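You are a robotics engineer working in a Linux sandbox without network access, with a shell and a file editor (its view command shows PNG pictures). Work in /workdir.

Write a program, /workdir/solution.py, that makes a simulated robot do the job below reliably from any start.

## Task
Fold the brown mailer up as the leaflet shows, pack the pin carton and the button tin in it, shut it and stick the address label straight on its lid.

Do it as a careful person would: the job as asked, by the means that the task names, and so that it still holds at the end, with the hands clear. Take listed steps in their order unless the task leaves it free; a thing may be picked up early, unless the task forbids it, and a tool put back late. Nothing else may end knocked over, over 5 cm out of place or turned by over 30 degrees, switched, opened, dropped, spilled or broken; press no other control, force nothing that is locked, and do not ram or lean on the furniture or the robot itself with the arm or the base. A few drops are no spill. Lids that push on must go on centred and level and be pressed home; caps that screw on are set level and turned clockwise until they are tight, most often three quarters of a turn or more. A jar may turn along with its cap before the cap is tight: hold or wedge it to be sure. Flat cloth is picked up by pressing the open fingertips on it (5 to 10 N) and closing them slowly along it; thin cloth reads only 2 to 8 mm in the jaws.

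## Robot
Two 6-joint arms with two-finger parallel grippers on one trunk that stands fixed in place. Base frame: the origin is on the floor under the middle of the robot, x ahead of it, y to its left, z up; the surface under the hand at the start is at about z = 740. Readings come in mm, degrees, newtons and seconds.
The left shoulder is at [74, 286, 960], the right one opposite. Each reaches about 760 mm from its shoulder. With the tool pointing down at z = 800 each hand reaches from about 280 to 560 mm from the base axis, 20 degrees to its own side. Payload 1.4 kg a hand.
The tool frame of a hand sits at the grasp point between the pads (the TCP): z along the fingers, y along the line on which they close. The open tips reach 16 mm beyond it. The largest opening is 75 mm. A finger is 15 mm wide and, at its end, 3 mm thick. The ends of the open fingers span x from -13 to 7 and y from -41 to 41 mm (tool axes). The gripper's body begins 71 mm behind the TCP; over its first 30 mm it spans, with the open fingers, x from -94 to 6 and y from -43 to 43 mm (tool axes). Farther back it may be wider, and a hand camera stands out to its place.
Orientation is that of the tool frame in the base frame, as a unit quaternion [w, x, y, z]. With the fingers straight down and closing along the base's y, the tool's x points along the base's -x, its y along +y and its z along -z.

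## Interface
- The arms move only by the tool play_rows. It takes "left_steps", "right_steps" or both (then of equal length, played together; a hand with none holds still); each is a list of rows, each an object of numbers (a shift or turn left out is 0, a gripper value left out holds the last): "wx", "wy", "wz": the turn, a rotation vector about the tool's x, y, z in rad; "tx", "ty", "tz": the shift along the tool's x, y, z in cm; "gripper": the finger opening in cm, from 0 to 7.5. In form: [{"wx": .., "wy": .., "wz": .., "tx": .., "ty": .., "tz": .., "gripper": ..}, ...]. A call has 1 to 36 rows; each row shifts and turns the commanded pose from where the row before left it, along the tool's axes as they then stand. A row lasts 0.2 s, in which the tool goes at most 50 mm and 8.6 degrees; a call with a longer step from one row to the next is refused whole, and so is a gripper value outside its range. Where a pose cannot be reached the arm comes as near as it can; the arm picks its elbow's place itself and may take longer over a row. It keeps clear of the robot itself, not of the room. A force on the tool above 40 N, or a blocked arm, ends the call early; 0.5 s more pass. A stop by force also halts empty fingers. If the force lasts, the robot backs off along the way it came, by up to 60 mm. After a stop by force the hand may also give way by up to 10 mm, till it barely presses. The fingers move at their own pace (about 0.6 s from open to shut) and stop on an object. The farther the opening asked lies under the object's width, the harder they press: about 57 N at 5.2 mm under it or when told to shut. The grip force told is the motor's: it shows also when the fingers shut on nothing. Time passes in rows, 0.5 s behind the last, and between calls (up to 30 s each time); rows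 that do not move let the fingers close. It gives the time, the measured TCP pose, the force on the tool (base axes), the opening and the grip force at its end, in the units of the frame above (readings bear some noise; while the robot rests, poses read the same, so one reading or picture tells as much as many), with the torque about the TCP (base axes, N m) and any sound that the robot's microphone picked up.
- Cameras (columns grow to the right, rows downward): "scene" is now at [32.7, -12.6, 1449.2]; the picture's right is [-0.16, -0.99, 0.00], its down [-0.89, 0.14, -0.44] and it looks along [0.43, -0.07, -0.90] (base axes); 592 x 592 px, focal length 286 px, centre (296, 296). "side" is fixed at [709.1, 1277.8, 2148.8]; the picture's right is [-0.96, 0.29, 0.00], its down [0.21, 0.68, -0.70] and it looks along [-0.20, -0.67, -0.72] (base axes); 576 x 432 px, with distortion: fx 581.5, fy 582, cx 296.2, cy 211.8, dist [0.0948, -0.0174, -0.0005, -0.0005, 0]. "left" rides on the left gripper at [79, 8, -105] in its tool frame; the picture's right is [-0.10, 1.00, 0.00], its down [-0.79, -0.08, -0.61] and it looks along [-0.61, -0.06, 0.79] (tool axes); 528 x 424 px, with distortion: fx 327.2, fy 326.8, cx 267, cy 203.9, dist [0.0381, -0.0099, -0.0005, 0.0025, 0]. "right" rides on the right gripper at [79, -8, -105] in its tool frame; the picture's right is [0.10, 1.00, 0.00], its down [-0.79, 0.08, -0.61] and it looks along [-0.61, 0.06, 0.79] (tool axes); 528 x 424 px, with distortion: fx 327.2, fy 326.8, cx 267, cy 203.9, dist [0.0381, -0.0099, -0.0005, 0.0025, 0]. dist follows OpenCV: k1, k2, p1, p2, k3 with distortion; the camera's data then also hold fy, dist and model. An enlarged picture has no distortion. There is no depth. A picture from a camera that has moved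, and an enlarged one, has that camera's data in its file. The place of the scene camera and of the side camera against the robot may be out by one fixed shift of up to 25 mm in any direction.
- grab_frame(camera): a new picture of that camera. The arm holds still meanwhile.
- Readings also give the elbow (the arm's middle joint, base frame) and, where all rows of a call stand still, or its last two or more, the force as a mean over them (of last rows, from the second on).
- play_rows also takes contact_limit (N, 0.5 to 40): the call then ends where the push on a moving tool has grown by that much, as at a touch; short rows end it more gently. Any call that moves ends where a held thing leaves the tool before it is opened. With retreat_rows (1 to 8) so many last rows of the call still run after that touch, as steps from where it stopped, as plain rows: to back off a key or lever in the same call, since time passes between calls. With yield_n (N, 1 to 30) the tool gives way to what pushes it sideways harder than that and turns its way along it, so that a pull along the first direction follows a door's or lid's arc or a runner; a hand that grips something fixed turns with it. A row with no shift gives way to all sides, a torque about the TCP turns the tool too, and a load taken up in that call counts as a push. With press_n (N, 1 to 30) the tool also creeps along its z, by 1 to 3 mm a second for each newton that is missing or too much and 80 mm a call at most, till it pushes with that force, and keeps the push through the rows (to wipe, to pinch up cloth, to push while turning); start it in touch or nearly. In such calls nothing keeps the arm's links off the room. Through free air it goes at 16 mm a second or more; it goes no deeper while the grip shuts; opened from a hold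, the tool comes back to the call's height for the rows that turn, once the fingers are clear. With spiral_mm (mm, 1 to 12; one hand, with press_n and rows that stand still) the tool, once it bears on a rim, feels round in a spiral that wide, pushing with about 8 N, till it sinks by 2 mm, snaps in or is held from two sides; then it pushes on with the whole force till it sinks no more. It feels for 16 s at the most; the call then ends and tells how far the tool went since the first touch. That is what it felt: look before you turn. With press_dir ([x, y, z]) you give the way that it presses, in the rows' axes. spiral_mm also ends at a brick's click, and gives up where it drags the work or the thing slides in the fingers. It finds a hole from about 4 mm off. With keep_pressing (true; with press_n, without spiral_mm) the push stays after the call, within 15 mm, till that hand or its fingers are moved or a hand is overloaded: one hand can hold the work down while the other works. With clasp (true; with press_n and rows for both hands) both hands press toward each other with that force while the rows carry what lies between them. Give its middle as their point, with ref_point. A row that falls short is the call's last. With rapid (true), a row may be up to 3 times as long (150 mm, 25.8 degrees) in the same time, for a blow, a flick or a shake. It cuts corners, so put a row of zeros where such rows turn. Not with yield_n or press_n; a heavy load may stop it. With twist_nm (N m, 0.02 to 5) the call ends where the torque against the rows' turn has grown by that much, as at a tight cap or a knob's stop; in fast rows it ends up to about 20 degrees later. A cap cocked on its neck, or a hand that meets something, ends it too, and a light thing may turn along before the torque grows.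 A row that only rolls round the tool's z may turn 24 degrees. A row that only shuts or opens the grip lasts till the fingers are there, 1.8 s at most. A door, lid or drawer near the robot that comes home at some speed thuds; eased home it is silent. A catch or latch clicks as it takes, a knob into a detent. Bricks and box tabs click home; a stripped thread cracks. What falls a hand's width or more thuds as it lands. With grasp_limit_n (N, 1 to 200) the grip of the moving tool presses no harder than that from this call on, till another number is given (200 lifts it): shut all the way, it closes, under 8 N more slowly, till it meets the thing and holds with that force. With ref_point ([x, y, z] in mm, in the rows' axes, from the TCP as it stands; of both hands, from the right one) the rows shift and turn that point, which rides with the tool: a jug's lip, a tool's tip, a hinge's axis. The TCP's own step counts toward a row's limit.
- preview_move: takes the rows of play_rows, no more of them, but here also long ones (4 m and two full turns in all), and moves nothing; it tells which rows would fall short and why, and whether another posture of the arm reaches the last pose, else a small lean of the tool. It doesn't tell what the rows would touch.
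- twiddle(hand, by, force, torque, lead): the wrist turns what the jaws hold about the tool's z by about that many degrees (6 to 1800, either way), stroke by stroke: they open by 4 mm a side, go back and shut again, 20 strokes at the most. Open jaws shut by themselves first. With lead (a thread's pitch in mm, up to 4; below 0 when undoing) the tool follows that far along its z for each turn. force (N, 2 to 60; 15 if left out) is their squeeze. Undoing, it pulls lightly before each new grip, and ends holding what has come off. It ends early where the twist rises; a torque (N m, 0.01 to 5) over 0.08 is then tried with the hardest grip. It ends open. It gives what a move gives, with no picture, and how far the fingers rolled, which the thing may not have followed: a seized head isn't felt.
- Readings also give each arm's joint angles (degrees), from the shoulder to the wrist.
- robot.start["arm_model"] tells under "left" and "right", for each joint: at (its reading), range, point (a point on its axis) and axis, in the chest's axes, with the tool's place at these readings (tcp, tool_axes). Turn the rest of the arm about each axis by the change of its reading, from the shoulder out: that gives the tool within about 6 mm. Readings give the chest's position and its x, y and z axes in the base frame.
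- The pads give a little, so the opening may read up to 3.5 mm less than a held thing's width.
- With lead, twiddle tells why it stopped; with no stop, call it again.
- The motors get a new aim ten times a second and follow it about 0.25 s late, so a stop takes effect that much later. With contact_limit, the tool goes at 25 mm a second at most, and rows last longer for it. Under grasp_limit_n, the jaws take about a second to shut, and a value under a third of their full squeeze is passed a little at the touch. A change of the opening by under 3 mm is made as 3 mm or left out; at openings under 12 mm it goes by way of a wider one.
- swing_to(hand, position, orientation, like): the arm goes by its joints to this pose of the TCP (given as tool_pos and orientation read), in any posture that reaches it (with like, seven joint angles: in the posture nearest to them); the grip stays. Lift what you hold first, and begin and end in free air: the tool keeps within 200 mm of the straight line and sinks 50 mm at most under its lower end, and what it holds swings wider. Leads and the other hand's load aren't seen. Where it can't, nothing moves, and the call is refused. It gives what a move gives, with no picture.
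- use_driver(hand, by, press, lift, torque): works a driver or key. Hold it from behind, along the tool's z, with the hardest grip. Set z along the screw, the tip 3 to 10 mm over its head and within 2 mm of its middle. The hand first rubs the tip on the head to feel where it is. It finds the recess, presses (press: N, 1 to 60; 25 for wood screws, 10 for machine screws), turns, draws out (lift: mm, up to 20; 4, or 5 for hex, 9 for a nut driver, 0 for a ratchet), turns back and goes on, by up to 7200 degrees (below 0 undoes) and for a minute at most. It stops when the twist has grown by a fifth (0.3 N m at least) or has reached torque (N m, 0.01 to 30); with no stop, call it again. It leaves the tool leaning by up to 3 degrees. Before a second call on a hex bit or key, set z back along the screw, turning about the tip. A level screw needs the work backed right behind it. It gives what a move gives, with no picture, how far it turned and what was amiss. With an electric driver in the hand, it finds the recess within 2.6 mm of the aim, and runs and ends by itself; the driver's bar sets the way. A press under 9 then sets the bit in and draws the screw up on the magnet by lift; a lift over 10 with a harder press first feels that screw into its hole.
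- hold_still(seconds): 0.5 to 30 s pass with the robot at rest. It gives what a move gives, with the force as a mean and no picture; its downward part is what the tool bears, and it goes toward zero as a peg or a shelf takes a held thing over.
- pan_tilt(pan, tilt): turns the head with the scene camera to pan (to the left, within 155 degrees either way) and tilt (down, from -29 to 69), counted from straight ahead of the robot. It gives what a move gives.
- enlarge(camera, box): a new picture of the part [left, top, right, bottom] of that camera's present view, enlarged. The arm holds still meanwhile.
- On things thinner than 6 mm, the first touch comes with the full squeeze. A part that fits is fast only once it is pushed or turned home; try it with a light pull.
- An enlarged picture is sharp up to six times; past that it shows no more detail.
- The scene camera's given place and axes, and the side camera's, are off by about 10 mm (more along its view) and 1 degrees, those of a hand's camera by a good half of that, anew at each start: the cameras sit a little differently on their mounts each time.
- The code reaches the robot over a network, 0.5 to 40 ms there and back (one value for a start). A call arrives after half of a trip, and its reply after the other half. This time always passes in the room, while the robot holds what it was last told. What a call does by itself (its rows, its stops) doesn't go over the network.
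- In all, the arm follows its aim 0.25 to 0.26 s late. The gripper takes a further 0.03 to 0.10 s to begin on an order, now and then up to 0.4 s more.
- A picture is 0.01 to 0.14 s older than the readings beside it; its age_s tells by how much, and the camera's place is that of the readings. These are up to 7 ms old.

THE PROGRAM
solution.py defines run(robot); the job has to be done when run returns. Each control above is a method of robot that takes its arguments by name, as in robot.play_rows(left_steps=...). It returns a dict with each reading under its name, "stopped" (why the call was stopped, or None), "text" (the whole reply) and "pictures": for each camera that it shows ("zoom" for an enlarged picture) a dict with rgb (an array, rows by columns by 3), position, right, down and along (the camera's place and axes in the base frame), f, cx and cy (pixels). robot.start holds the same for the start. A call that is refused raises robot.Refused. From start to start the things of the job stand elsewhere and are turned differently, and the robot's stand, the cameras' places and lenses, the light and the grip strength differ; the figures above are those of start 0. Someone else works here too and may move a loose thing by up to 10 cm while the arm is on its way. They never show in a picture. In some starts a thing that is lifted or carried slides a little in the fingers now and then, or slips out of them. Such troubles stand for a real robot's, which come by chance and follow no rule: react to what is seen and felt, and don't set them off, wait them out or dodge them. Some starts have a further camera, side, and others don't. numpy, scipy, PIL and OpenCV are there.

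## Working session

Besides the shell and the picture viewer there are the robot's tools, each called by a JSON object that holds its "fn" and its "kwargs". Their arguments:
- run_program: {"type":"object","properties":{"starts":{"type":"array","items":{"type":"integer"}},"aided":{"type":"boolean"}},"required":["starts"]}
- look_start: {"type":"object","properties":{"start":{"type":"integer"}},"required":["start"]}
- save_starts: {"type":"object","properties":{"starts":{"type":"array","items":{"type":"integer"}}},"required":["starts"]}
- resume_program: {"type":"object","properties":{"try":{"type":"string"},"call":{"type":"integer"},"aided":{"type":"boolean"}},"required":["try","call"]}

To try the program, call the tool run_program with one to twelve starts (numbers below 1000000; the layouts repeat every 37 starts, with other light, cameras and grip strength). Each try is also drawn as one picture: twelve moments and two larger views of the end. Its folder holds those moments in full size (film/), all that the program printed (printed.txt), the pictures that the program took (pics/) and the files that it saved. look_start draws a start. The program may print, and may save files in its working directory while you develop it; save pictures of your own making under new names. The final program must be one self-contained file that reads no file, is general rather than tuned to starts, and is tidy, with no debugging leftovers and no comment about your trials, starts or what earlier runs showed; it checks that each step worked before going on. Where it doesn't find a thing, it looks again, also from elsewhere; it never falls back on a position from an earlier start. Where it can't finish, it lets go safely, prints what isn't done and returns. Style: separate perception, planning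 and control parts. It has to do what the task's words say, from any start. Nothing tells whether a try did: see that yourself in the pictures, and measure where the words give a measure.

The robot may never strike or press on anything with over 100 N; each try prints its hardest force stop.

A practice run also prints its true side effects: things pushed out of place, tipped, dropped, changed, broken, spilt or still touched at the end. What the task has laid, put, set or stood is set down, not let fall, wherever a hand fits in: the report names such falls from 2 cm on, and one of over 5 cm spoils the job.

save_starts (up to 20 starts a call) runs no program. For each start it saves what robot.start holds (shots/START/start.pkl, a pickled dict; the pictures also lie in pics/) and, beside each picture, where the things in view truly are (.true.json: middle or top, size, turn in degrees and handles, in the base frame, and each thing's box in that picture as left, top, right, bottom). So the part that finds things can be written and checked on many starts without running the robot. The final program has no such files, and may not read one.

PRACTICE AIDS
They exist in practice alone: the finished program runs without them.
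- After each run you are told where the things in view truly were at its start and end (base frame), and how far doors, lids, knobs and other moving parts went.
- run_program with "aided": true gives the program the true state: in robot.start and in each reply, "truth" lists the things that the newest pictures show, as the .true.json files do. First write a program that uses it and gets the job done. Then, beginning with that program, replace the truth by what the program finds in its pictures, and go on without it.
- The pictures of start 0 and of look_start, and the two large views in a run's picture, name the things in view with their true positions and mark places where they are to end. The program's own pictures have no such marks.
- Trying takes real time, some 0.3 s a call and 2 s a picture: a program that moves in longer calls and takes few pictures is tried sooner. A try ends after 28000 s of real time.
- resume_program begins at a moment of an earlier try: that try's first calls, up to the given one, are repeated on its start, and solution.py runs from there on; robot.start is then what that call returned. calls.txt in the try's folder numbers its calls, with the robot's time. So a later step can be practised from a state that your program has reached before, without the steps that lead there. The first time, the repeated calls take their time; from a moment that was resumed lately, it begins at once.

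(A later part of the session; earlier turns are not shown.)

{"fn": "run_program", "kwargs": {"starts": [0,6,20], "aided": true}}

```text
start 0: the program ran to its end; ended at 903 s after 395 calls; force stops 0; side effects: none; picture: runs/121_start0/film.png
truly, at the start (base frame, mm): brown mailer middle [450.0, -156.0, 741.0], turned 57.0 degrees; pin carton middle [350.0, 340.0, 748.0], turned 53.0 degrees; brown mailer inside top [446.0, -154.0, 743.0], turned 57.0 degrees; button tin middle [272.0, 108.0, 748.0], turned 127.0 degrees; address label middle [279.0, -444.0, 815.0], turned -59.0 degrees; brown mailer left back ear middle [320.0, -207.0, 741.0], turned to 0.0 degrees (shut 90.0, open 0.0); brown mailer left outer wall middle [383.0, -259.0, 741.0], turned to -0.0 degrees (shut 90.0, open 0.0); brown mailer tuck flap middle [246.0, -25.0, 741.0], turned to -0.0 degrees (shut 90.0, open 0.0); brown mailer left wall top middle [366.0, -286.0, 741.0], turned to 0.0 degrees (shut 90.0, open 0.0); brown mailer right lid wing middle [367.0, 20.0, 741.0], turned to 0.0 degrees (shut 90.0, open 0.0); brown mailer left lid wing middle [255.0, -153.0, 741.0], turned to 0.0 degrees (shut 90.0, open 0.0); brown mailer back wall middle [380.0, -111.0, 741.0], turned to -0.0 degrees (shut 90.0, open 0.0); brown mailer left inner wall middle [348.0, -313.0, 741.0], turned to 0.0 degrees (shut 90.0, open 0.0); brown mailer lid middle [312.0, -67.0, 741.0], turned to -0.0 degrees (shut 90.0, open 0.0); brown mailer left front ear middle [457.0, -296.0, 741.0], turned to -0.0 degrees (shut 90.0, open 0.0); brown mailer right back ear middle [443.0, -17.0, 741.0], turned to 0.0 degrees (shut 90.0, open 0.0)
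truly, at the end (base frame, mm): brown mailer middle [380.0, -171.0, 741.0], turned -66.0 degrees; pin carton middle [402.0, 512.0, 748.0], turned 53.0 degrees; brown mailer inside top [384.0, -169.0, 743.0], turned -66.0 degrees; button tin middle [395.0, -201.0, 751.0], turned 23.0 degrees; address label middle [233.0, -476.0, 958.0], turned 72.0 degrees; label feeder middle [314.0, -424.0, 777.0], turned -60.0 degrees; brown mailer right front ear middle [351.0, -307.0, 742.0], turned to 0.0 degrees (shut 90.0, open 0.0); brown mailer right inner wall middle [455.0, -342.0, 742.0], turned to 0.0 degrees (shut 90.0, open 0.0); brown mailer right wall top middle [442.0, -313.0, 742.0], turned to 0.1 degrees (shut 90.0, open 0.0); brown mailer right outer wall middle [429.0, -283.0, 742.0], turned to 0.0 degrees (shut 90.0, open 0.0); brown mailer front wall middle [304.0, -204.0, 742.0], turned to 0.0 degrees (shut 90.0, open 0.0); brown mailer right back ear middle [500.0, -242.0, 742.0], turned to 0.1 degrees (shut 90.0, open 0.0); brown mailer left front ear middle [260.0, -99.0, 742.0], turned to 0.0 degrees (shut 90.0, open 0.0)
truly, parts that move: brown mailer left back ear turns from 90 (shut) to 0 (open) degrees: 0 at the start, 0 to 0.1 on the way, 0.1 at the end; brown mailer left outer wall turns from 90 (shut) to 0 (open) degrees: -0 at the start, -0 to -0 on the way, 0 at the end; brown mailer tuck flap turns from 90 (shut) to 0 (open) degrees: -0 at the start, -0 to 0.1 on the way, 0.1 at the end; brown mailer left wall top turns from 90 (shut) to 0 (open) degrees: 0 at the start, -0.1 to 0 on the way, -0.1 at the end; brown mailer right lid wing turns from 90 (shut) to 0 (open) degrees: 0 at the start, 0 to 0.1 on the way, 0.1 at the end; brown mailer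 left lid wing turns from 90 (shut) to 0 (open) degrees: 0 at the start, 0 to 0.2 on the way, 0.2 at the end; brown mailer back wall turns from 90 (shut) to 0 (open) degrees: -0 at the start, -0 to -0 on the way, -0 at the end; brown mailer left inner wall turns from 90 (shut) to 0 (open) degrees: 0 at the start, 0 to 0.1 on the way, 0.1 at the end
fit pin carton 97 d [-0.7 -2.1  0. ] [0.  0.  0.4] q=0.89 err [ 2.  -2.2  0.5] 0.2 tilt 0
   fit pin carton 98 d [-0.8 -0.   0. ] [ 0.   0.  -0.9] q=0.86 err [ 1.3 -0.5  0.5] -0.5 tilt 0
    pin carton err [ 1.3 -0.5] -0.5 at [418. 449. 748.]
   fit pin carton 99 d [ 0.2 -3.   0. ] [0.  0.  1.4] q=0.89 err [ 1.5 -3.5  0.5] 0.9 tilt 0
   fit pin carton 100 d [-0.2  0.5  0. ] [0.  0.  0.5] q=0.87 err [1.5 0.7 0.5] 0.7 tilt 0
    pin carton err [1.5 0.7] 0.7 at [405. 481. 748.]
   fit pin carton 101 d [0.9 1.2 0. ] [ 0.   0.  -2.6] q=0.85 err [2.5 1.9 0.5] -1.9 tilt 0
   fit pin carton 102 d [-0.6  0.6  0. ] [ 0.   0.  -0.1] q=0.86 err [ 2.1 -0.9  0.5] 0.2 tilt 0
    pin carton err [ 2.1 -0.9] 0.2 at [388. 512. 748.]
   fit pin carton 103 d [3.2 1.  0. ] [ 0.   0.  -0.4] q=0.87 err [5.3 0.2 0.5] -0.2 tilt 0
   fit pin carton 104 d [0.2 0.2 0. ] [ 0.   0.  -0.3] q=0.86 err [ 2.1 -0.3  0.5] -0.4 tilt 0
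    pin carton err [ 2.1 -0.3] -0.4 at [412. 483. 748.]
   fit pin carton 105 d [-1.  -3.8  0. ] [0.  0.  0.9] q=0.90 err [ 1.  -4.1  0.5] 0.5 tilt 0
   fit pin carton 106 d [-0.4  0.1  0. ] [ 0.   0.  -0.4] q=0.87 err [2.  0.2 0.5] 0.3 tilt 0
    pin carton err [2.  0.2] 0.3 at [424. 446. 748.]
   fit pin carton 107 d [0.  0.5 0. ] [ 0.   0.  -0.4] q=0.86 err [2.5 0.7 0.5] -0.2 tilt 0
    pin carton err [2.5 0.7] -0.2 at [405. 479. 748.]
TROUBLE 293 packing the pin carton did not work
Stopped: packing the pin carton did not work. Not done: packing the pin carton.
END   label [ 208. -203.   74.] 7 carton [-615.  298.    7.] 119 on tin [34.  0. 10.] 89
   fit label 108 d [38.7  2.  -2.3] [0.  0.  2.3] q=0.18 err [-143.8  224.1  -57.2] -5.2 tilt 0
    address label err [-0.2 -2.4] -0.7 at [ 281. -442.  815.]
   fit label 113 d [-0.4  1.5  0. ] [0.  0.  0.4] q=0.98 err [-0.6 -0.9  0. ] -0.3 tilt 0
   fit label 116 d [ 1.   4.5 -4.3] [-3.5 -1.9  0.8] q=0.98 err [ 0.4 -0.3 -0.3] 1.2 tilt 45
   fit label 119 d [ 1.1  4.7 -4. ] [-3.9 -2.   0.2] q=0.98 err [-0.2  0.3 -0.1] 0.6 tilt 45
#335 t=773     
   fit label 126 d [ 55.1 178.6  -0.2] [  0.    0.  -19.9] q=0.39 err [  24.  -288.3 -195.1] -39.4 tilt 95
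TROUBLE 361 the label is not to be seen
#367 t=840     
   fit label 146 d [76.  33.6 -8.5] [0.  0.  1.1] q=0.29 err [  31.7 -155.  -200.4] -26.5 tilt 91
TROUBLE 393 the label is not to be seen
Stopped: the label is not to be seen. Not done: sticking the label on.
END   label [ 219. -258.  217.] 139 carton [-615.  298.    7.] 119 on tin [34.  2. 10.] 89
real 919 cpu 61

start 6: the program ran to its end; ended at 550 s after 252 calls; force stops 0; side effects: none; picture: runs/121_start6/film.png
truly, at the start (base frame, mm): brown mailer middle [400.0, 158.0, 741.0], turned -146.0 degrees; pin carton middle [483.0, 404.0, 748.0], turned 177.0 degrees; brown mailer inside top [402.0, 155.0, 743.0], turned -146.0 degrees; button tin middle [242.0, 442.0, 748.0], turned -14.0 degrees; address label middle [463.0, -311.0, 815.0], turned -57.0 degrees; brown mailer right inner wall middle [244.0, 55.0, 741.0], turned to 0.0 degrees (shut 90.0, open 0.0); brown mailer right wall top middle [271.0, 72.0, 741.0], turned to 0.0 degrees (shut 90.0, open 0.0); brown mailer right back ear middle [350.0, 27.0, 741.0], turned to 0.0 degrees (shut 90.0, open 0.0); brown mailer right outer wall middle [298.0, 90.0, 741.0], turned to -0.0 degrees (shut 90.0, open 0.0); brown mailer right lid wing middle [405.0, -37.0, 741.0], turned to 0.0 degrees (shut 90.0, open 0.0); brown mailer right front ear middle [260.0, 163.0, 741.0], turned to -0.0 degrees (shut 90.0, open 0.0); brown mailer back wall middle [446.0, 89.0, 741.0], turned to -0.0 degrees (shut 90.0, open 0.0); brown mailer lid middle [491.0, 21.0, 741.0], turned to -0.0 degrees (shut 90.0, open 0.0); brown mailer front wall middle [354.0, 227.0, 741.0], turned to 0.0 degrees (shut 90.0, open 0.0); brown mailer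 left front ear middle [449.0, 289.0, 741.0], turned to -0.0 degrees (shut 90.0, open 0.0); brown mailer tuck flap middle [534.0, -44.0, 741.0], turned to -0.0 degrees (shut 90.0, open 0.0)
truly, at the end (base frame, mm): brown mailer middle [392.0, -2.0, 741.0], turned -103.0 degrees; pin carton middle [399.0, 36.0, 751.0], turned 167.0 degrees; brown mailer inside top [396.0, -3.0, 743.0], turned -103.0 degrees; button tin middle [388.0, -29.0, 751.0], turned -13.0 degrees; address label middle [394.0, -10.0, 760.0], turned -103.0 degrees; label feeder middle [497.0, -289.0, 777.0], turned -57.0 degrees; brown mailer right inner wall middle [351.0, -184.0, 742.0], turned to 0.0 degrees (shut 90.0, open 0.0); brown mailer right wall top middle [358.0, -153.0, 742.0], turned to -0.0 degrees (shut 90.0, open 0.0); brown mailer left inner wall middle [433.0, 180.0, 742.0], turned to -0.0 degrees (shut 90.0, open 0.0); brown mailer left front ear middle [337.0, 127.0, 742.0], turned to 0.0 degrees (shut 90.0, open 0.0); brown mailer left wall top middle [426.0, 149.0, 742.0], turned to -0.0 degrees (shut 90.0, open 0.0); brown mailer right outer wall middle [365.0, -121.0, 742.0], turned to 0.0 degrees (shut 90.0, open 0.0); brown mailer right front ear middle [287.0, -95.0, 742.0], turned to 0.1 degrees (shut 90.0, open 0.0); brown mailer left outer wall middle [419.0, 118.0, 742.0], turned to 0.0 degrees (shut 90.0, open 0.0)
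truly, parts that move: brown mailer right inner wall turns from 90 (shut) to 0 (open) degrees: 0 at the start, 0 to 0.1 on the way, 0 at the end; brown mailer right wall top turns from 90 (shut) to 0 (open) degrees: 0 at the start, 0 to 0 on the way, -0 at the end; brown mailer right back ear turns from 90 (shut) to 0 (open) degrees: 0 at the start, 0 to 0 on the way, 0 at the end; brown mailer right outer wall turns from 90 (shut) to 0 (open) degrees: -0 at the start, -0 to -0 on the way, 0 at the end; brown mailer right lid wing turns from 90 (shut) to 0 (open) degrees: 0 at the start, 0 to 0 on the way, 0 at the end; brown mailer right front ear turns from 90 (shut) to 0 (open) degrees: -0 at the start, -0 to 0.1 on the way, 0.1 at the end; brown mailer back wall turns from 90 (shut) to 0 (open) degrees: -0 at the start, -0 to -0 on the way, 0 at the end; brown mailer lid turns from 90 (shut) to 0 (open) degrees: -0 at the start, -0 to -0 on the way, -0 at the end
 [ 1.6 -2.4  0.5] 0.5 tilt 0
    pin carton err [ 1.6 -2.4] 0.5 at [478. 406. 748.]
   fit button tin 42 d [ 0.1 -0.6  0. ] [0.  0.  0.3] q=0.76 err [-3.8 -0.6  0.5] 0.1 tilt 0
    button tin err [-3.8 -0.6] 0.1 at [237. 444. 748.]
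#86 t=173     
  slide to [ 350.   60. -100.]
#104 t=219 [ 347.   97. -113.]    
   fit button tin 55 d [ 0.  -0.3  0. ] [ 0.   0.  -0.1] q=0.76 err [-3.2 -0.8  0.5] 0.0 tilt 0
    button tin err [-3.2 -0.8] 0.0 at [237. 444. 748.]
   fit button tin 56 d [ 3.3 -1.4  0. ] [ 0.  0. -0.] q=0.76 err [ 0.1 -2.2  0.5] 0.0 tilt 0
   fit button tin 59 d [ 4.6 -0.1 -7.5] [-0.  14.3  0. ] q=0.76 err [ 4.7 -1.  -9.4] 0.6 tilt 0
   fit button tin 60 d [ 0.7 -0.1  0. ] [ 0.   0.  -0.7] q=0.73 err [ 1.5 -0.7  0.3] -1.2 tilt 0
    button tin err [ 1.5 -0.7] -1.2 at [336.  63. 751.]
   fit pin carton 61 d [-0.4  0.1  0. ] [ 0.  0. -0.] q=0.84 err [ 1.1 -0.8  0.5] 1.1 tilt 0
    pin carton err [ 1.1 -0.8] 1.1 at [478. 406. 748.]
   fit pin carton 62 d [ 0.2 -0.6  0. ] [ 0.   0.  -0.1] q=0.86 err [ 0.9 -0.2  0.5] 0.9 tilt 0
   fit pin carton 65 d [3.3 0.  2.6] [ 0.  -5.1  0. ] q=0.82 err [-4.8  0.7  2.7] 0.6 tilt 0
   fit pin carton 66 d [2.8 0.3 0. ] [ 0.   0.  -0.2] q=0.84 err [-0.5  0.2  0.3] 0.7 tilt 0
    pin carton err [-0.5  0.2] 0.7 at [360. 127. 751.]
END   label [330. 261.  74.] 56 carton [-33.   0.  10.] -91 on tin [35.  5. 10.] 90
   fit label 67 d [-14.9  -3.    1.6] [ 0.   0.  -0.8] q=0.54 err [-411.6  139.2  -53.3] -56.3 tilt 0
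    address label err [2.4 1.5] 0.6 at [ 457. -309.  815.]
  slide to [ 390.  -20. -100.]
#174 t=378 [ 386.   -0. -103.]    
   fit label 80 d [-0.2 -1.3  0. ] [ 0.   0.  -0.7] q=0.99 err [2.2 0.2 0. ] -0.1 tilt 0
   fit label 83 d [-6.3 -2.6 -1.2] [-4.4 -0.4  1.4] q=0.89 err [-3.6  0.2  4. ] -0.3 tilt 45
   fit label 86 d [-5.8 -3.3 -2.1] [-3.4 -0.2  2.3] q=0.91 err [-2.7  0.4  3.4] 0.9 tilt 45
   fit label 89 d [-5.2 -2.7 -1.7] [-4.2 -0.1  4.5] q=0.91 err [-2.2  0.2  3.5] 1.5 tilt 45
   fit label 92 d [-4.4 -2.  -2.2] [-4.   0.3  5.7] q=0.91 err [-1.5  0.8  3.2] 2.4 tilt 45
   fit label 95 d [-4.1 -2.5 -2.1] [-3.8 -0.1  4.3] q=0.91 err [-1.8  0.4  3. ] 2.2 tilt 45
TROUBLE 214 no free way for the right arm
#221 t=476     
   fit label 102 d [6.9 4.  1.7] [ 0.   0.  -0.6] q=0.99 err [-0.9  1.6 -0.2] 1.0 tilt 7
#246 t=540     
   fit label 112 d [7.4 3.9 1.3] [ 0.   0.  -0.1] q=0.99 err [-0.   1.1  1.4] 0.5 tilt 0
END   label [ 7.  4. 19.] 0 carton [-39.  -2.  10.] -90 on tin [27.  2. 10.] 90
real 627 cpu 47

start 20: the program ran to its end; ended at 421 s after 183 calls; force stops 0; side effects: none; picture: runs/121_start20/film.png
truly, at the start (base frame, mm): brown mailer middle [414.0, 108.0, 741.0], turned -159.0 degrees; pin carton middle [608.0, 319.0, 748.0], turned -65.0 degrees; brown mailer inside top [415.0, 104.0, 743.0], turned -159.0 degrees; button tin middle [398.0, 484.0, 748.0], turned 80.0 degrees; address label middle [401.0, -271.0, 815.0], turned -72.0 degrees; brown mailer right back ear middle [337.0, -9.0, 741.0], turned to 0.0 degrees (shut 90.0, open 0.0); brown mailer right inner wall middle [240.0, 41.0, 741.0], turned to -0.0 degrees (shut 90.0, open 0.0); brown mailer right wall top middle [269.0, 52.0, 741.0], turned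 to -0.0 degrees (shut 90.0, open 0.0); brown mailer right outer wall middle [299.0, 64.0, 741.0], turned to -0.0 degrees (shut 90.0, open 0.0); brown mailer right lid wing middle [377.0, -83.0, 741.0], turned to 0.0 degrees (shut 90.0, open 0.0); brown mailer front wall middle [384.0, 185.0, 741.0], turned to 0.0 degrees (shut 90.0, open 0.0); brown mailer right front ear middle [278.0, 143.0, 741.0], turned to -0.0 degrees (shut 90.0, open 0.0); brown mailer left front ear middle [490.0, 225.0, 741.0], turned to -0.0 degrees (shut 90.0, open 0.0); brown mailer back wall middle [444.0, 30.0, 741.0], turned to -0.0 degrees (shut 90.0, open 0.0); brown mailer lid middle [473.0, -46.0, 741.0], turned to -0.0 degrees (shut 90.0, open 0.0); brown mailer left outer wall middle [528.0, 152.0, 741.0], turned to -0.0 degrees (shut 90.0, open 0.0)
truly, at the end (base frame, mm): brown mailer middle [350.0, 51.0, 741.0], turned -110.0 degrees; pin carton middle [359.0, 82.0, 751.0], turned -20.0 degrees; brown mailer inside top [354.0, 50.0, 743.0], turned -110.0 degrees; button tin middle [338.0, 22.0, 751.0], turned -20.0 degrees; address label middle [401.0, -271.0, 815.0], turned -72.0 degrees; label feeder middle [439.0, -258.0, 777.0], turned -72.0 degrees; brown mailer left front ear middle [313.0, 186.0, 742.0], turned to 0.1 degrees (shut 90.0, open 0.0); brown mailer left inner wall middle [415.0, 226.0, 742.0], turned to -0.0 degrees (shut 90.0, open 0.0); brown mailer left wall top middle [404.0, 196.0, 742.0], turned to -0.0 degrees (shut 90.0, open 0.0); brown mailer left outer wall middle [393.0, 166.0, 742.0], turned to 0.0 degrees (shut 90.0, open 0.0); brown mailer right inner wall middle [285.0, -124.0, 742.0], turned to 0.0 degrees (shut 90.0, open 0.0); brown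 mailer right wall top middle [297.0, -94.0, 742.0], turned to -0.0 degrees (shut 90.0, open 0.0); brown mailer front wall middle [273.0, 80.0, 742.0], turned to 0.0 degrees (shut 90.0, open 0.0)
truly, parts that move: brown mailer right back ear turns from 90 (shut) to 0 (open) degrees: 0 at the start, 0 to 0 on the way, 0 at the end; brown mailer right inner wall turns from 90 (shut) to 0 (open) degrees: -0 at the start, -0 to -0 on the way, 0 at the end; brown mailer right wall top turns from 90 (shut) to 0 (open) degrees: -0 at the start, -0 to -0 on the way, -0 at the end; brown mailer right outer wall turns from 90 (shut) to 0 (open) degrees: -0 at the start, -0 to -0 on the way, 0 at the end; brown mailer right lid wing turns from 90 (shut) to 0 (open) degrees: 0 at the start, 0 to 0 on the way, 0 at the end; brown mailer front wall turns from 90 (shut) to 0 (open) degrees: 0 at the start, 0 to 0 on the way, 0 at the end; brown mailer right front ear turns from 90 (shut) to 0 (open) degrees: -0 at the start, -0 to -0 on the way, 0 at the end; brown mailer left front ear turns from 90 (shut) to 0 (open) degrees: -0 at the start, -0 to 0.1 on the way, 0.1 at the end
cal [416.3 103.2 200.7] [ 414.  108. -159.] 137
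    address label err [ 0.3 -1. ] -0.0 at [ 401. -276.  815.]
   fit pin carton 38 d [-0.5 -1.2  0. ] [0.  0.  0.2] q=0.85 err [-4.3  1.6  0.5] -0.2 tilt 0
    pin carton err [-4.3  1.6] -0.2 at [612. 313. 748.]
   fit button tin 40 d [-0.4 -0.2  0. ] [0.  0.  0.1] q=0.80 err [2.3 2.8 0.5] -0.3 tilt 0
    button tin err [2.3 2.8] -0.3 at [403. 479. 748.]
#83 t=173     
  slide to [350.  40. 260.]
#101 t=222 [ 352.   47. -110.]    
   fit button tin 53 d [-0. -0.  0.] [ 0.   0.  -0.4] q=0.80 err [2.3 2.3 0.5] -0.6 tilt 0
    button tin err [2.3 2.3] -0.6 at [403. 479. 748.]
   fit button tin 54 d [2.6 0.1 0. ] [0.  0.  0.4] q=0.80 err [4.9 2.3 0.5] -0.3 tilt 0
   fit button tin 57 d [ 3.  -0.4 -9.1] [ 0.  13.4 -0. ] q=0.80 err [ 2.5  0.2 -8. ] -0.5 tilt 1
   fit button tin 58 d [0.3 0.2 0. ] [ 0.   0.  -0.2] q=0.78 err [1.1 0.8 0.3] -0.2 tilt 0
    button tin err [1.1 0.8] -0.2 at [339.  18. 751.]
   fit pin carton 59 d [-0.1 -1.2  0. ] [ 0.   0.  -0.1] q=0.84 err [-3.4  0.8  0.5] -0.4 tilt 0
    pin carton err [-3.4  0.8] -0.4 at [612. 313. 748.]
   fit pin carton 60 d [1.4 1.3 0. ] [ 0.  0. -0.] q=0.88 err [-2.   2.2  0.5] -0.4 tilt 0
   fit pin carton 61 d [-0.3 -0.1  0. ] [ 0.   0.  -0.1] q=0.85 err [-2.4  0.2  0.5] 0.0 tilt 0
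    pin carton err [-2.4  0.2] 0.0 at [475. 365. 748.]
   fit pin carton 62 d [ 0.8 -0.5  0. ] [0.  0.  0.1] q=0.87 err [-1.6 -0.4  0.5] 0.1 tilt 0
   fit pin carton 65 d [ 4.5 -0.7  0.6] [-0.  -0.2  0. ] q=0.85 err [ 4.3  0.8 -1.6] -0.5 tilt 1
   fit pin carton 66 d [ 0.2 -0.3  0. ] [ 0.   0.  -0.2] q=0.84 err [-0.1  0.9  0.3] -0.3 tilt 0
    pin carton err [-0.1  0.9] -0.3 at [361.  78. 751.]
END   label [285. 158.  74.] 38 carton [-32.  -2.  10.] 90 on tin [32. -2. 10.] 90
   fit label 67 d [-30.7  -1.5  -0.3] [0.  0.  7.2] q=0.84 err [-348.4   68.9  -55.2] -31.1 tilt 0
#177 t=407     
   fit label 77 d [-31.   -3.1   0.1] [0.  0.  5.9] q=0.68 err [-348.9   67.6  -54.8] -32.5 tilt 0
END   label [285. 158.  74.] 38 carton [-32.  -2.  10.] 90 on tin [31. -1. 10.] 90
real 411 cpu 39
```

```bash
cd /workdir && cat src/d_plan.py
```

```text
# =========================================================================== planning: room and reach

Step = namedtuple("Step", "pose opening pace wait squeeze force foot exact shape",
                  defaults=(15, 0, 200, None, TIP, False, None))
Step.__doc__ = """A tool pose, reached at pace (mm a row) and kept for wait (s).

The tool exerts force with its point foot; shape is the mailer as it then is.
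"""
Plan = namedtuple("Plan", "arm stroke helper hold")
Option = namedtuple("Option", "arm stroke balls score")
Lead = namedtuple("Lead", "arm spot poses balls merit")


class Stroke:
    """What one hand does, against the mailer's base: it comes to the first step, works, and leaves."""

    def __init__(self, work, leave, footing=(), touches=(), merit=0):
        self.work, self.leave, self.touches, self.merit = work, leave, touches, merit
        self.steps = work + leave
        self.footing = np.reshape(footing, (-1, 3))
        self.poses = np.array([step.pose for step in self.steps])
        self.openings = np.array([step.opening for step in self.steps], float)
        self.forces = np.array([0 if step.force is None else norm(step.force) for step in self.steps])

    @cached_property
    def swept(self):
        """Points above the table through which the mailer's corners go."""
        corners = np.reshape([step.shape.own_corners for step in self.work if step.shape], (-1, 3))
        return corners[corners[:, 2] > 20]

    def room(self, balls, mailer):
        """Least room between an arm's balls at each step and those panels that they are not to touch."""
        shapes, least, touched = [step.shape or mailer for step in self.steps], 500, among(self.touches)
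        for shape in set(shapes):
            room = shape.distances(balls[[each is shape for each in shapes]]) - Arm.RADII[:balls.shape[1]]
            room[touched | shape.flat, :, Arm.FINGERS] = least
            least = min(least, room.min())
        return least


def roomy(strokes, mailer, least=2):
    """Those strokes in which the hand keeps clear of the mailer; more room is a merit."""
    kept = []
    for stroke in strokes:
        room = stroke.room(Arm.hand_balls(stroke.poses, stroke.openings), mailer)
        if room >= least:
            stroke.merit += 2 * min(room, 10) + min(room, 22)
            kept.append(stroke)
    return kept


def clearance(balls, solids):
    """For each row of an arm's balls, the room between them and the nearest solid."""
    return np.min([(solid.distance(balls) - Arm.RADII).min(1) for solid in solids], 0)


def apart(balls, others, part=Arm.WHOLE):
    """For each row of an arm's balls, the room between them and the other arm."""
    balls, others, radii = balls[..., part, :], others[..., part, :], Arm.RADII[part]
    squares = (balls ** 2).sum(-1)[..., None] + (others ** 2).sum(-1)[..., None, :] - 2 * balls @ others.swapaxes(-1, -2)
    return (np.sqrt(np.abs(squares)) - radii[:, None] - radii).min((-1, -2))


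def height(balls, part):
    return (balls[:, part, 2] - Arm.RADII[part]).min(1) - TABLE


def sweep(arm, start, end, mm=40, degrees=7):
    """Rows of a straight move in joint space."""
    T = linkage(np.linspace(start, end, 21), arm.side)[0]
    far, angle = gap(T[:-1], T[1:])
    count = int(max(1, np.ceil(20 * max(far.max() / mm, angle.max() / degrees))))
    return np.linspace(start, end, count + 1)[1:]


def open_route(lengths, is_open):
    """The legs of the shortest route from node 0 to node 1; only legs that come into question are tested."""
    tested = set()
    for _ in range(600):
        cost, before = dijkstra(lengths, indices=1, return_predecessors=True)
        if not np.isfinite(cost[0]):
            break
        legs = [(0, before[0])]
        while legs[-1][1] != 1:
            legs.append((legs[-1][1], before[legs[-1][1]]))
        for a, b in legs:
            if (a, b) not in tested and not is_open(a, b):
                lengths[a, b] = lengths[b, a] = 0
                break
            tested.add((a, b))
        else:
            return legs
    return None


class Planner:
    """Chooses hands, strokes, ways through free air, and places for the mailer."""

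    HANDY = np.array([430, 0, -90])  # the place of the mailer that suits both hands best

    def __init__(self, world, arms):
        self.world, self.arms = world, arms
        self.random = np.random.default_rng(0)
        self.busy = set()  # the arms that hold or press on something
        self.whim = 0  # how much merit may be given up for doing a thing in another way

    def other(self, arm):
        return next(each for each in self.arms if each is not arm)

    def room(self, balls, spare=(), force=0):
        """Room of an arm's balls from the robot's body, from the arm itself and from the things beside the mailer.

        For each newton of force the arm is aimed a millimetre off, and the robot keeps that aim clear of its body.
        """
        things = [solid for name, solid in self.world.things.items() if name not in spare]
        own = norm(balls[:, Arm.HAND, None] - balls[:, None, Arm.UPPER]) - Arm.RADII[Arm.HAND, None] - 66
        return np.min([clearance(balls, things) - 6, clearance(balls, BODY) - 3 - force, own.min((1, 2))], 0)

    def path(self, arm, goal, opening, load=None):
        """Rows that take an arm through free air to the joint readings goal; load holds points of what it carries."""
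        others, mailer = self.other(arm).standing, self.world.mailer

        def room(rows):
            balls = arm.balls(rows, opening)
            rooms = [self.room(balls), apart(balls, others) - 10, height(balls, Arm.WHOLE)]
            if mailer:
                rooms.append(clearance(balls, [mailer]))
            if load is not None:
                carried = np.array([apply(T, load) for T in arm.pose_at(rows)])
                rooms += [solid.distance(carried).min(1) for solid in (mailer, *self.world.things.values())]
            return np.array(rooms), balls[:, 0]

        ends, tips = room(np.array([arm.aim, goal]))

        def free(rows, least):
            left, tip = room(rows)
            return (left >= np.minimum(least, (ends[:, None] - 3 + 0.1 * norm(tip[:, None] - tips)).min(2))).all(0)

        if free(sweep(arm, arm.aim, goal, 15, 5), 25).all():
            return sweep(arm, arm.aim, goal)
        for least, count in ((25, 40), (18, 150), (10, 300)):
            stations = self.stations(arm, goal, count)
            nodes = np.vstack([arm.aim, goal, stations[free(stations, least)]])
            lengths = norm((nodes[:, None] - nodes) * [3, 3, 3, 1.5, 1.5, 1]) ** 1.15 + 0.2
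            route = open_route(lengths, lambda a, b: free(sweep(arm, nodes[a], nodes[b], 15, 5), least).all())
            if route:
                return np.vstack([sweep(arm, nodes[a], nodes[b]) for a, b in route])
        raise Trouble(f"no free way for the {arm.hand} arm")

    def stations(self, arm, goal, count):
        """Postures by way of which an arm may go to goal."""
        ends = np.array([arm.aim, goal])
        between_ends = arm.aim + self.random.uniform(0, 1, (count, 1)) * (goal - arm.aim)
        raised = frame(self.random.uniform([-130, -150, 0], [100, 150, 220], (count, 3))) @ arm.pose_at(between_ends)
        withdrawn = [frame(up * EZ) @ T @ frame(-back * EZ) for T in arm.pose_at(ends)
                     for up, back in ((40, 0), (100, 0), (180, 0), (0, 50), (0, 110), (70, 70))]
        rows, slack = arm.reach(np.vstack([raised, withdrawn]))
        nearby = (ends + self.random.normal(0, 0.25, (count // 2, 2, 6))).reshape(-1, 6)
        return np.vstack([rows[slack > 3], np.clip(nearby, LOW + 0.06, HIGH - 0.06), self.parked(arm)])

    @staticmethod
    def parked(arm):
        return arm.reach(frame([250, 440 * arm.side, 1010], attitude(15 * arm.side)))[0]

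    def outlooks(self, arm, point, attitudes, distances):
        """Those postures in free air from which an arm's camera sees a point, and the way from the point to the camera."""
        poses = np.array([looking_at(point, R, distance) for R in attitudes for distance in distances])
        rows, slack = arm.reach(poses)
        balls, mailer = arm.balls(rows, 75), self.world.mailer
        room = np.minimum(self.room(balls), height(balls, Arm.WHOLE) - 70)
        if mailer:
            room = np.minimum(room, clearance(balls, [mailer]))
        if self.other(arm) in self.busy:
            room = np.minimum(room, apart(balls, self.other(arm).standing) - 10)
        free = (slack > 5) & (room > 35)
        if not free.any():
            raise Trouble(f"the {arm.hand} camera cannot be brought to look")
        return rows[free], (poses[free] @ arm.mount)[:, :3, 3] - point

    def vantage(self, arm, aside=0):
        """The posture in which an arm's camera overlooks the mailer from the arm's own side."""
        corners = self.world.mailer.corners if self.world.mailer else np.array([[450, 0, TABLE]])
        middle = (corners.min(0) + corners.max(0)) / 2 - np.ptp(corners[:, 2]) / 8 * EZ
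        attitudes = [attitude(-arm.side * heading, pitch) for heading in range(0, 111, 10) for pitch in range(5, 46, 5)]
        rows, ways = self.outlooks(arm, middle, attitudes, (360, 410, 460, 510))
        return rows[norm(ways - turn(EZ, -arm.side * (65 + aside)) @ [-330, 0, 350]).argmin()]

    def close_looks(self, arm, point, distances):
        """Postures from which an arm's camera sees a point, and for each how many degrees it looks off the vertical."""
        attitudes = [attitude(bearing(point - arm.shoulder) + heading, pitch, roll)
                     for heading, pitch, roll in product(range(-100, 101, 20), range(-36, 37, 12), range(-30, 31, 15))]
        rows, ways = self.outlooks(arm, point, attitudes, distances)
        return rows, np.degrees(np.arccos(unit(ways)[:, 2]))

    def looks_down(self, arm, point, distances):
        """Two unlike postures from which an arm's camera sees a point from nearly straight above."""
        rows, slants = self.close_looks(arm, point, distances)
        first = rows[(slants + 4 * norm(rows - arm.aim)).argmin()]
        return first, rows[(slants - 12 * norm(rows - first)).argmin()]

    def round_trip(self, arm, point, count):
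        """Postures as unlike each other as may be, from which an arm's camera sees a point."""
        rows, slants = self.close_looks(arm, point, (280, 380))
        chosen, rows = [rows[slants.argmin()]], rows[slants < 56]
        while len(chosen) < count:
            chosen.append(rows[norm(rows[:, None] - chosen).min(1).argmax()])
        trip, chosen = [chosen[0]], chosen[1:] + [self.vantage(arm)]
        while chosen:
            trip.append(chosen.pop(norm(chosen - trip[-1]).argmin()))
        return trip

    @staticmethod
    def slack(arm, stroke, bases):
        """Degrees that an arm keeps from its limits in a stroke, for each frame of the mailer's base."""
        rows, slack = arm.reach(bases[:, None] @ stroke.poses, exact=False)
        jumps = np.abs(np.diff(rows, axis=1)).max((1, 2)) > 1.3
        return np.where(jumps, -1, slack.min(1))

    def try_stroke(self, arm, stroke, base, margin, spare=()):
        """The arm's balls through a stroke, or None if it would run into something."""
        if (self.world.on_table(apply(base, stroke.footing)) < 8 + margin).any():
            return None
        solids = BODY + [solid for name, solid in self.world.things.items() if name not in ITEMS]
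        if any((solid.distance(apply(base, stroke.swept)) < 10).any() for solid in solids):
            return None
        balls = arm.balls(arm.reach(base @ stroke.poses, exact=False)[0], stroke.openings)
        if self.room(balls, spare, stroke.forces).min() < 6 + margin or height(balls, Arm.BEHIND_FINGERS).min() < 3:
            return None
        if height(balls, Arm.WHOLE).min() < -5:
            return None
        return balls if stroke.room(apply(inverse(base), balls), self.world.mailer) >= 1 else None

    def choose(self, strokes, holds, bases, margin=0, spare=(), arms=None):
        """The first of the bases at which one of the strokes can be done, and the best plan for it there.

        The other hand does one of the holds meanwhile, unless that is None.
        """
        def ranked(options, arms=None):
            pairs = list(product(arms or self.arms, options))
            slack = np.array([self.slack(arm, stroke, bases) for arm, stroke in pairs]).reshape(-1, len(bases))
            merit = np.array([stroke.merit + self.random.uniform(0, self.whim) for _, stroke in pairs])[:, None]
            return pairs, np.where(slack > 2.5 + margin / 4, np.minimum(slack, 20) + merit, -np.inf)

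        def fitting(pairs, scores, base):
            for i in np.argsort(-scores)[:np.isfinite(scores).sum()]:
                balls = self.try_stroke(*pairs[i], base, margin, spare)
                if balls is not None:
                    yield Option(*pairs[i], balls, scores[i])

        if not strokes or holds == []:
            return None, None
        pairs, scores = ranked(strokes, arms)
        indices = np.flatnonzero(np.isfinite(scores).any(0))
        bases, scores = bases[indices], scores[:, indices]
        helping, help_scores = ranked(holds) if holds and len(bases) else (None, None)
        for k, base in enumerate(bases):
            workers = list(islice(fitting(pairs, scores[:, k], base), 24 if holds else 1))
            if workers and not holds:
                return indices[k], Plan(workers[0].arm, workers[0].stroke, None, None)
            plan = workers and self.team(workers, list(fitting(helping, help_scores[:, k], base)), 18 + margin / 2)
            if plan:
                return indices[k], plan
        return None, None

    @staticmethod
    def team(workers, helpers, least):
        """The best plan in which a working and a holding arm keep at least so far apart."""
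        best, most = None, -np.inf
        held = np.reshape([each.balls[len(each.stroke.work) - 1] for each in helpers], (-1, 1, len(Arm.RADII), 3))
        for worker in workers:
            others = np.flatnonzero([each.arm is not worker.arm for each in helpers])
            for i, rough in zip(others, apart(worker.balls[::2], held[others], Arm.FEW).min(1)):
                score = worker.score + helpers[i].score
                if rough > least and score + min(rough, 40) > most:
                    room = apart(worker.balls, held[i]).min()
                    if room > least and score + min(room, 40) > most:
                        best, most = Plan(*worker[:2], *helpers[i][:2]), score + min(room, 40)
        return best

    def here(self, strokes, holds=None, **options):
        return self.choose(strokes, holds, self.world.mailer.base[None], **options)[1]

    def slides(self):
        """Places to which the mailer can be slid, what it costs to get there, and the place before each."""
        mailer = self.world.mailer
        axes = [np.arange(250, 620, 20), np.arange(-320, 380, 20), np.arange(0, 360, 10.0)]
        places = np.stack(np.meshgrid(*axes, indexing="ij"), -1)
        index = np.arange(places.size // 3).reshape(places.shape[:3])
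        places = places.reshape(-1, 3)
        start = (norm((places - mailer.place)[:, :2]) + abs(wrap(places[:, 2] - mailer.place[2]))).argmin()

        cell, corner = 4, np.array([-100, -800, 0])
        floor = np.stack(np.meshgrid(np.arange(300), np.arange(400), 0, indexing="ij"), -1)[:, :, 0] * cell + corner
        floor = floor + (TABLE + 5) * EZ
        free = np.min([solid.distance(floor) for solid in self.world.things.values()] + [norm(floor[..., :2]) - 60], 0)
        rim = np.vstack([apply(mailer.folded(name), np.vstack([hull, along_outline(hull, 30, 10)[0]]))
                         for name, hull in HULLS.items()])
        turned = rim @ turn(EZ, axes[2]).transpose(0, 2, 1)
        spots = (places[::len(axes[2]), None, None, :2] + turned[..., :2]).reshape(len(places), -1, 2)
        cells = np.clip(np.round((spots - corner[:2]) / cell).astype(int), 0, [299, 399])
        room = free[cells[..., 0], cells[..., 1]].min(1)
        room = np.minimum(room, np.where(rim[:, 2] > 25, spots[..., 0] - 165, 500).min(1))
        support = np.minimum(self.world.on_table(places), self.world.on_table(spots.mean(1))) - 35
        room = np.minimum(room, support)
        toll = 1 + (np.maximum(30 - room, 0) / 8) ** 2 + 20 * np.maximum(4 - room, 0)

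        sources, targets, costs = [], [], []
        for dx, dy, dyaw in product((-1, 0, 1), repeat=3):
            a = index[max(0, -dx):len(axes[0]) - max(0, dx), max(0, -dy):len(axes[1]) - max(0, dy)].ravel()
            b = np.roll(index, (-dx, -dy, -dyaw), (0, 1, 2)).ravel()[a]
            sources.append(a), targets.append(b)
            costs.append(norm(np.array([20 * dx, 20 * dy, 20 * dyaw])) * (toll[a] + toll[b]) / 2)
        graph = coo_matrix((np.concatenate(costs), (np.concatenate(sources), np.concatenate(targets))))
        cost, before = dijkstra(graph.tocsr(), indices=start, return_predecessors=True)
        corners = level_frame(places, 0)[:, :2] @ np.c_[HULLS["base"], np.ones(4)].T
        steady = self.world.on_table(corners.transpose(0, 2, 1)).min(1) > 0
        return places, np.where(steady & (room > 10), cost, np.inf), before

    def route(self, strokes, holds=None, away=0, **options):
        """Places through which the mailer is slid, at least so far away, to where one of the strokes can be done."""
        places, cost, before = self.slides()
        cost = cost + 2 * np.hypot(norm(places[:, :2] - self.HANDY[:2]), 6 * wrap(places[:, 2] - self.HANDY[2]))
        cost[(norm((places - self.world.mailer.place)[:, :2]) < away) & (abs(wrap(places[:, 2] - self.world.mailer.place[2])) < away / 4)] = np.inf
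        order = np.argsort(cost)[:min(3000, np.isfinite(cost).sum())]
        for margin, first in product((12, 4), range(0, len(order), 200)):
            chunk = order[first:first + 200]
            found, _ = self.choose(strokes, holds, level_frame(places[chunk], TABLE + CARD / 2), margin, **options)
            if found is not None:
                nodes = [chunk[found]]
                while before[nodes[-1]] >= 0:
                    nodes.append(before[nodes[-1]])
                route = np.vstack([self.world.mailer.place, places[nodes[-2::-1] or nodes]])
                route[:, 2] = np.unwrap(route[:, 2], period=360)
                route[1:-1] = (route[:-2] + 2 * route[1:-1] + route[2:]) / 4
                return route
        return None

    def leads(self, arm, bases):
        """Ways in which a hand's shut fingertips can stay on a spot of the mailer while that goes through some frames.

        Fingers that are pushed at the wrong slant dig in like a chisel, so they have to yield upward all the way.
        """
        (mailer, spots), leads, back = firm_spots(self.world.mailer), [], np.linalg.inv(bases)[:, None]
        for spot, aside, pitch, roll in product(spots, (0, -35, 35, -70, 70), (7, 21, 34), (0, -22, 22)):
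            points = bases[:, :3] @ np.r_[spot, 1]
            poses = tool_at(points, attitude(bearing(points - arm.shoulder) + aside, pitch, roll), lowest_corner(pitch))
            rows, slack = arm.reach(poses, exact=False)
            softness = arm.softness(rows, unit(np.gradient(points, axis=0)))
            count = leading((self.world.on_table(points) > 20) & (slack > 6) & (softness > 0.33))
            for above in (frame(4 * EZ) @ poses, hovering(poses)):
                if count > 1:
                    lifted, slack = arm.reach(above[:count], exact=False)
                    balls = arm.balls(lifted, 0)
                    against = (back[:count, :, :3, :3] @ balls[..., None])[..., 0] + back[:count, :, :3, 3]
                    free = (mailer.distances(against) - Arm.RADII)[~mailer.flat].min((0, 2), initial=50) > 8
                    count = leading(free & (slack > 6) & (self.room(balls, force=12) > 8) & (height(balls, Arm.BEHIND_FINGERS) > 30))
            if count > 1:
                merit = min(softness[:count].min(), 1) + self.random.uniform(0, self.whim / 5)
                leads.append(Lead(arm, spot, poses[:count], arm.balls(rows[:count], 0), merit))
        return leads

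    def tow(self, route):
        """How one hand leads the mailer as far as it can along a route, and where that ends."""
        bases, best, score = level_frame(route, TABLE + CARD / 2), (None, None), 2
        for arm, grip in product(self.arms, handles(self.world.mailer)):
            slack = self.slack(arm, grip, bases)
            count = leading([self.try_stroke(arm, grip, base, 0) is not None for base in bases[:leading(slack > 3)]])
            if count > 1 and count + min(slack[:count].min(), 20) / 40 > score:
                score = count + min(slack[:count].min(), 20) / 40
                best = Plan(arm, towing(grip, inverse(bases[0]) @ bases[:count]), None, None), route[count - 1]
        return best

    def drag(self, route):
        """How both hands slide the mailer as far as they can along a route, as a stroke for each, and where that ends."""
        def worth(pair, count):
            return count + min(norm(pair[0].spot - pair[1].spot), 300) / 80 + pair[0].merit + pair[1].merit

        bases, best, score = level_frame(route, TABLE + CARD / 2), None, 0
        pairs = [(pair, min(len(lead.poses) for lead in pair)) for pair in product(*(self.leads(arm, bases) for arm in self.arms))
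                 if norm(pair[0].spot - pair[1].spot) > 115]
        for pair, most in sorted(pairs, key=lambda each: -worth(*each)):
            if worth(pair, most) + 0.5 <= score:
                break
            room = apart(pair[0].balls[:most], pair[1].balls[:most])
            count = leading(room > 35 + self.whim)
            if count > 1 and worth(pair, count) + min(room[:count].min() / 200, 0.5) > score:
                best, score = (pair, count), worth(pair, count) + min(room[:count].min() / 200, 0.5)
        if best is None:
            raise Trouble("the mailer cannot be slid")
        pair, count = best
        return {lead.arm: dragging(inverse(bases[0]) @ lead.poses[:count]) for lead in pair}, route[count - 1]

    def fetch(self, name):
        """A plan that slides an item to where it is easier to pick up, and the shift that it makes."""
        world, item = self.world, self.world.things[name]
        rim = apply(item.T, np.vstack([item.outline, along_outline(item.outline, 20)[0]]))

        def room(shift):
            points = rim + shift
            rooms = [solid.distance(points).min() for each, solid in world.things.items() if each != name]
            return min(rooms + [world.mailer.distance(points).min(), world.on_table(points.mean(0)) - 10])

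        def cost(shift):
            far = norm((item.T[:3, 3] + shift - self.arms[0].shoulder)[:2])
            return abs(far - 390) + 0.3 * norm(shift) + 2 * max(0, 50 - room(shift))

        shifts = [length * turn(EZ, angle)[:, 0] for length in (40, 80, 120, 160) for angle in range(0, 360, 20)]
        for shift in sorted(shifts, key=cost):
            if all(room(shift * share) > min(12, room(0 * shift) - 1) for share in np.linspace(0.1, 1, 10)):
                plan = self.here(item_slides(world.mailer, item, shift), spare=[name])
                if plan:
                    return plan, shift
        raise Trouble(f"the {name} is out of reach")
```

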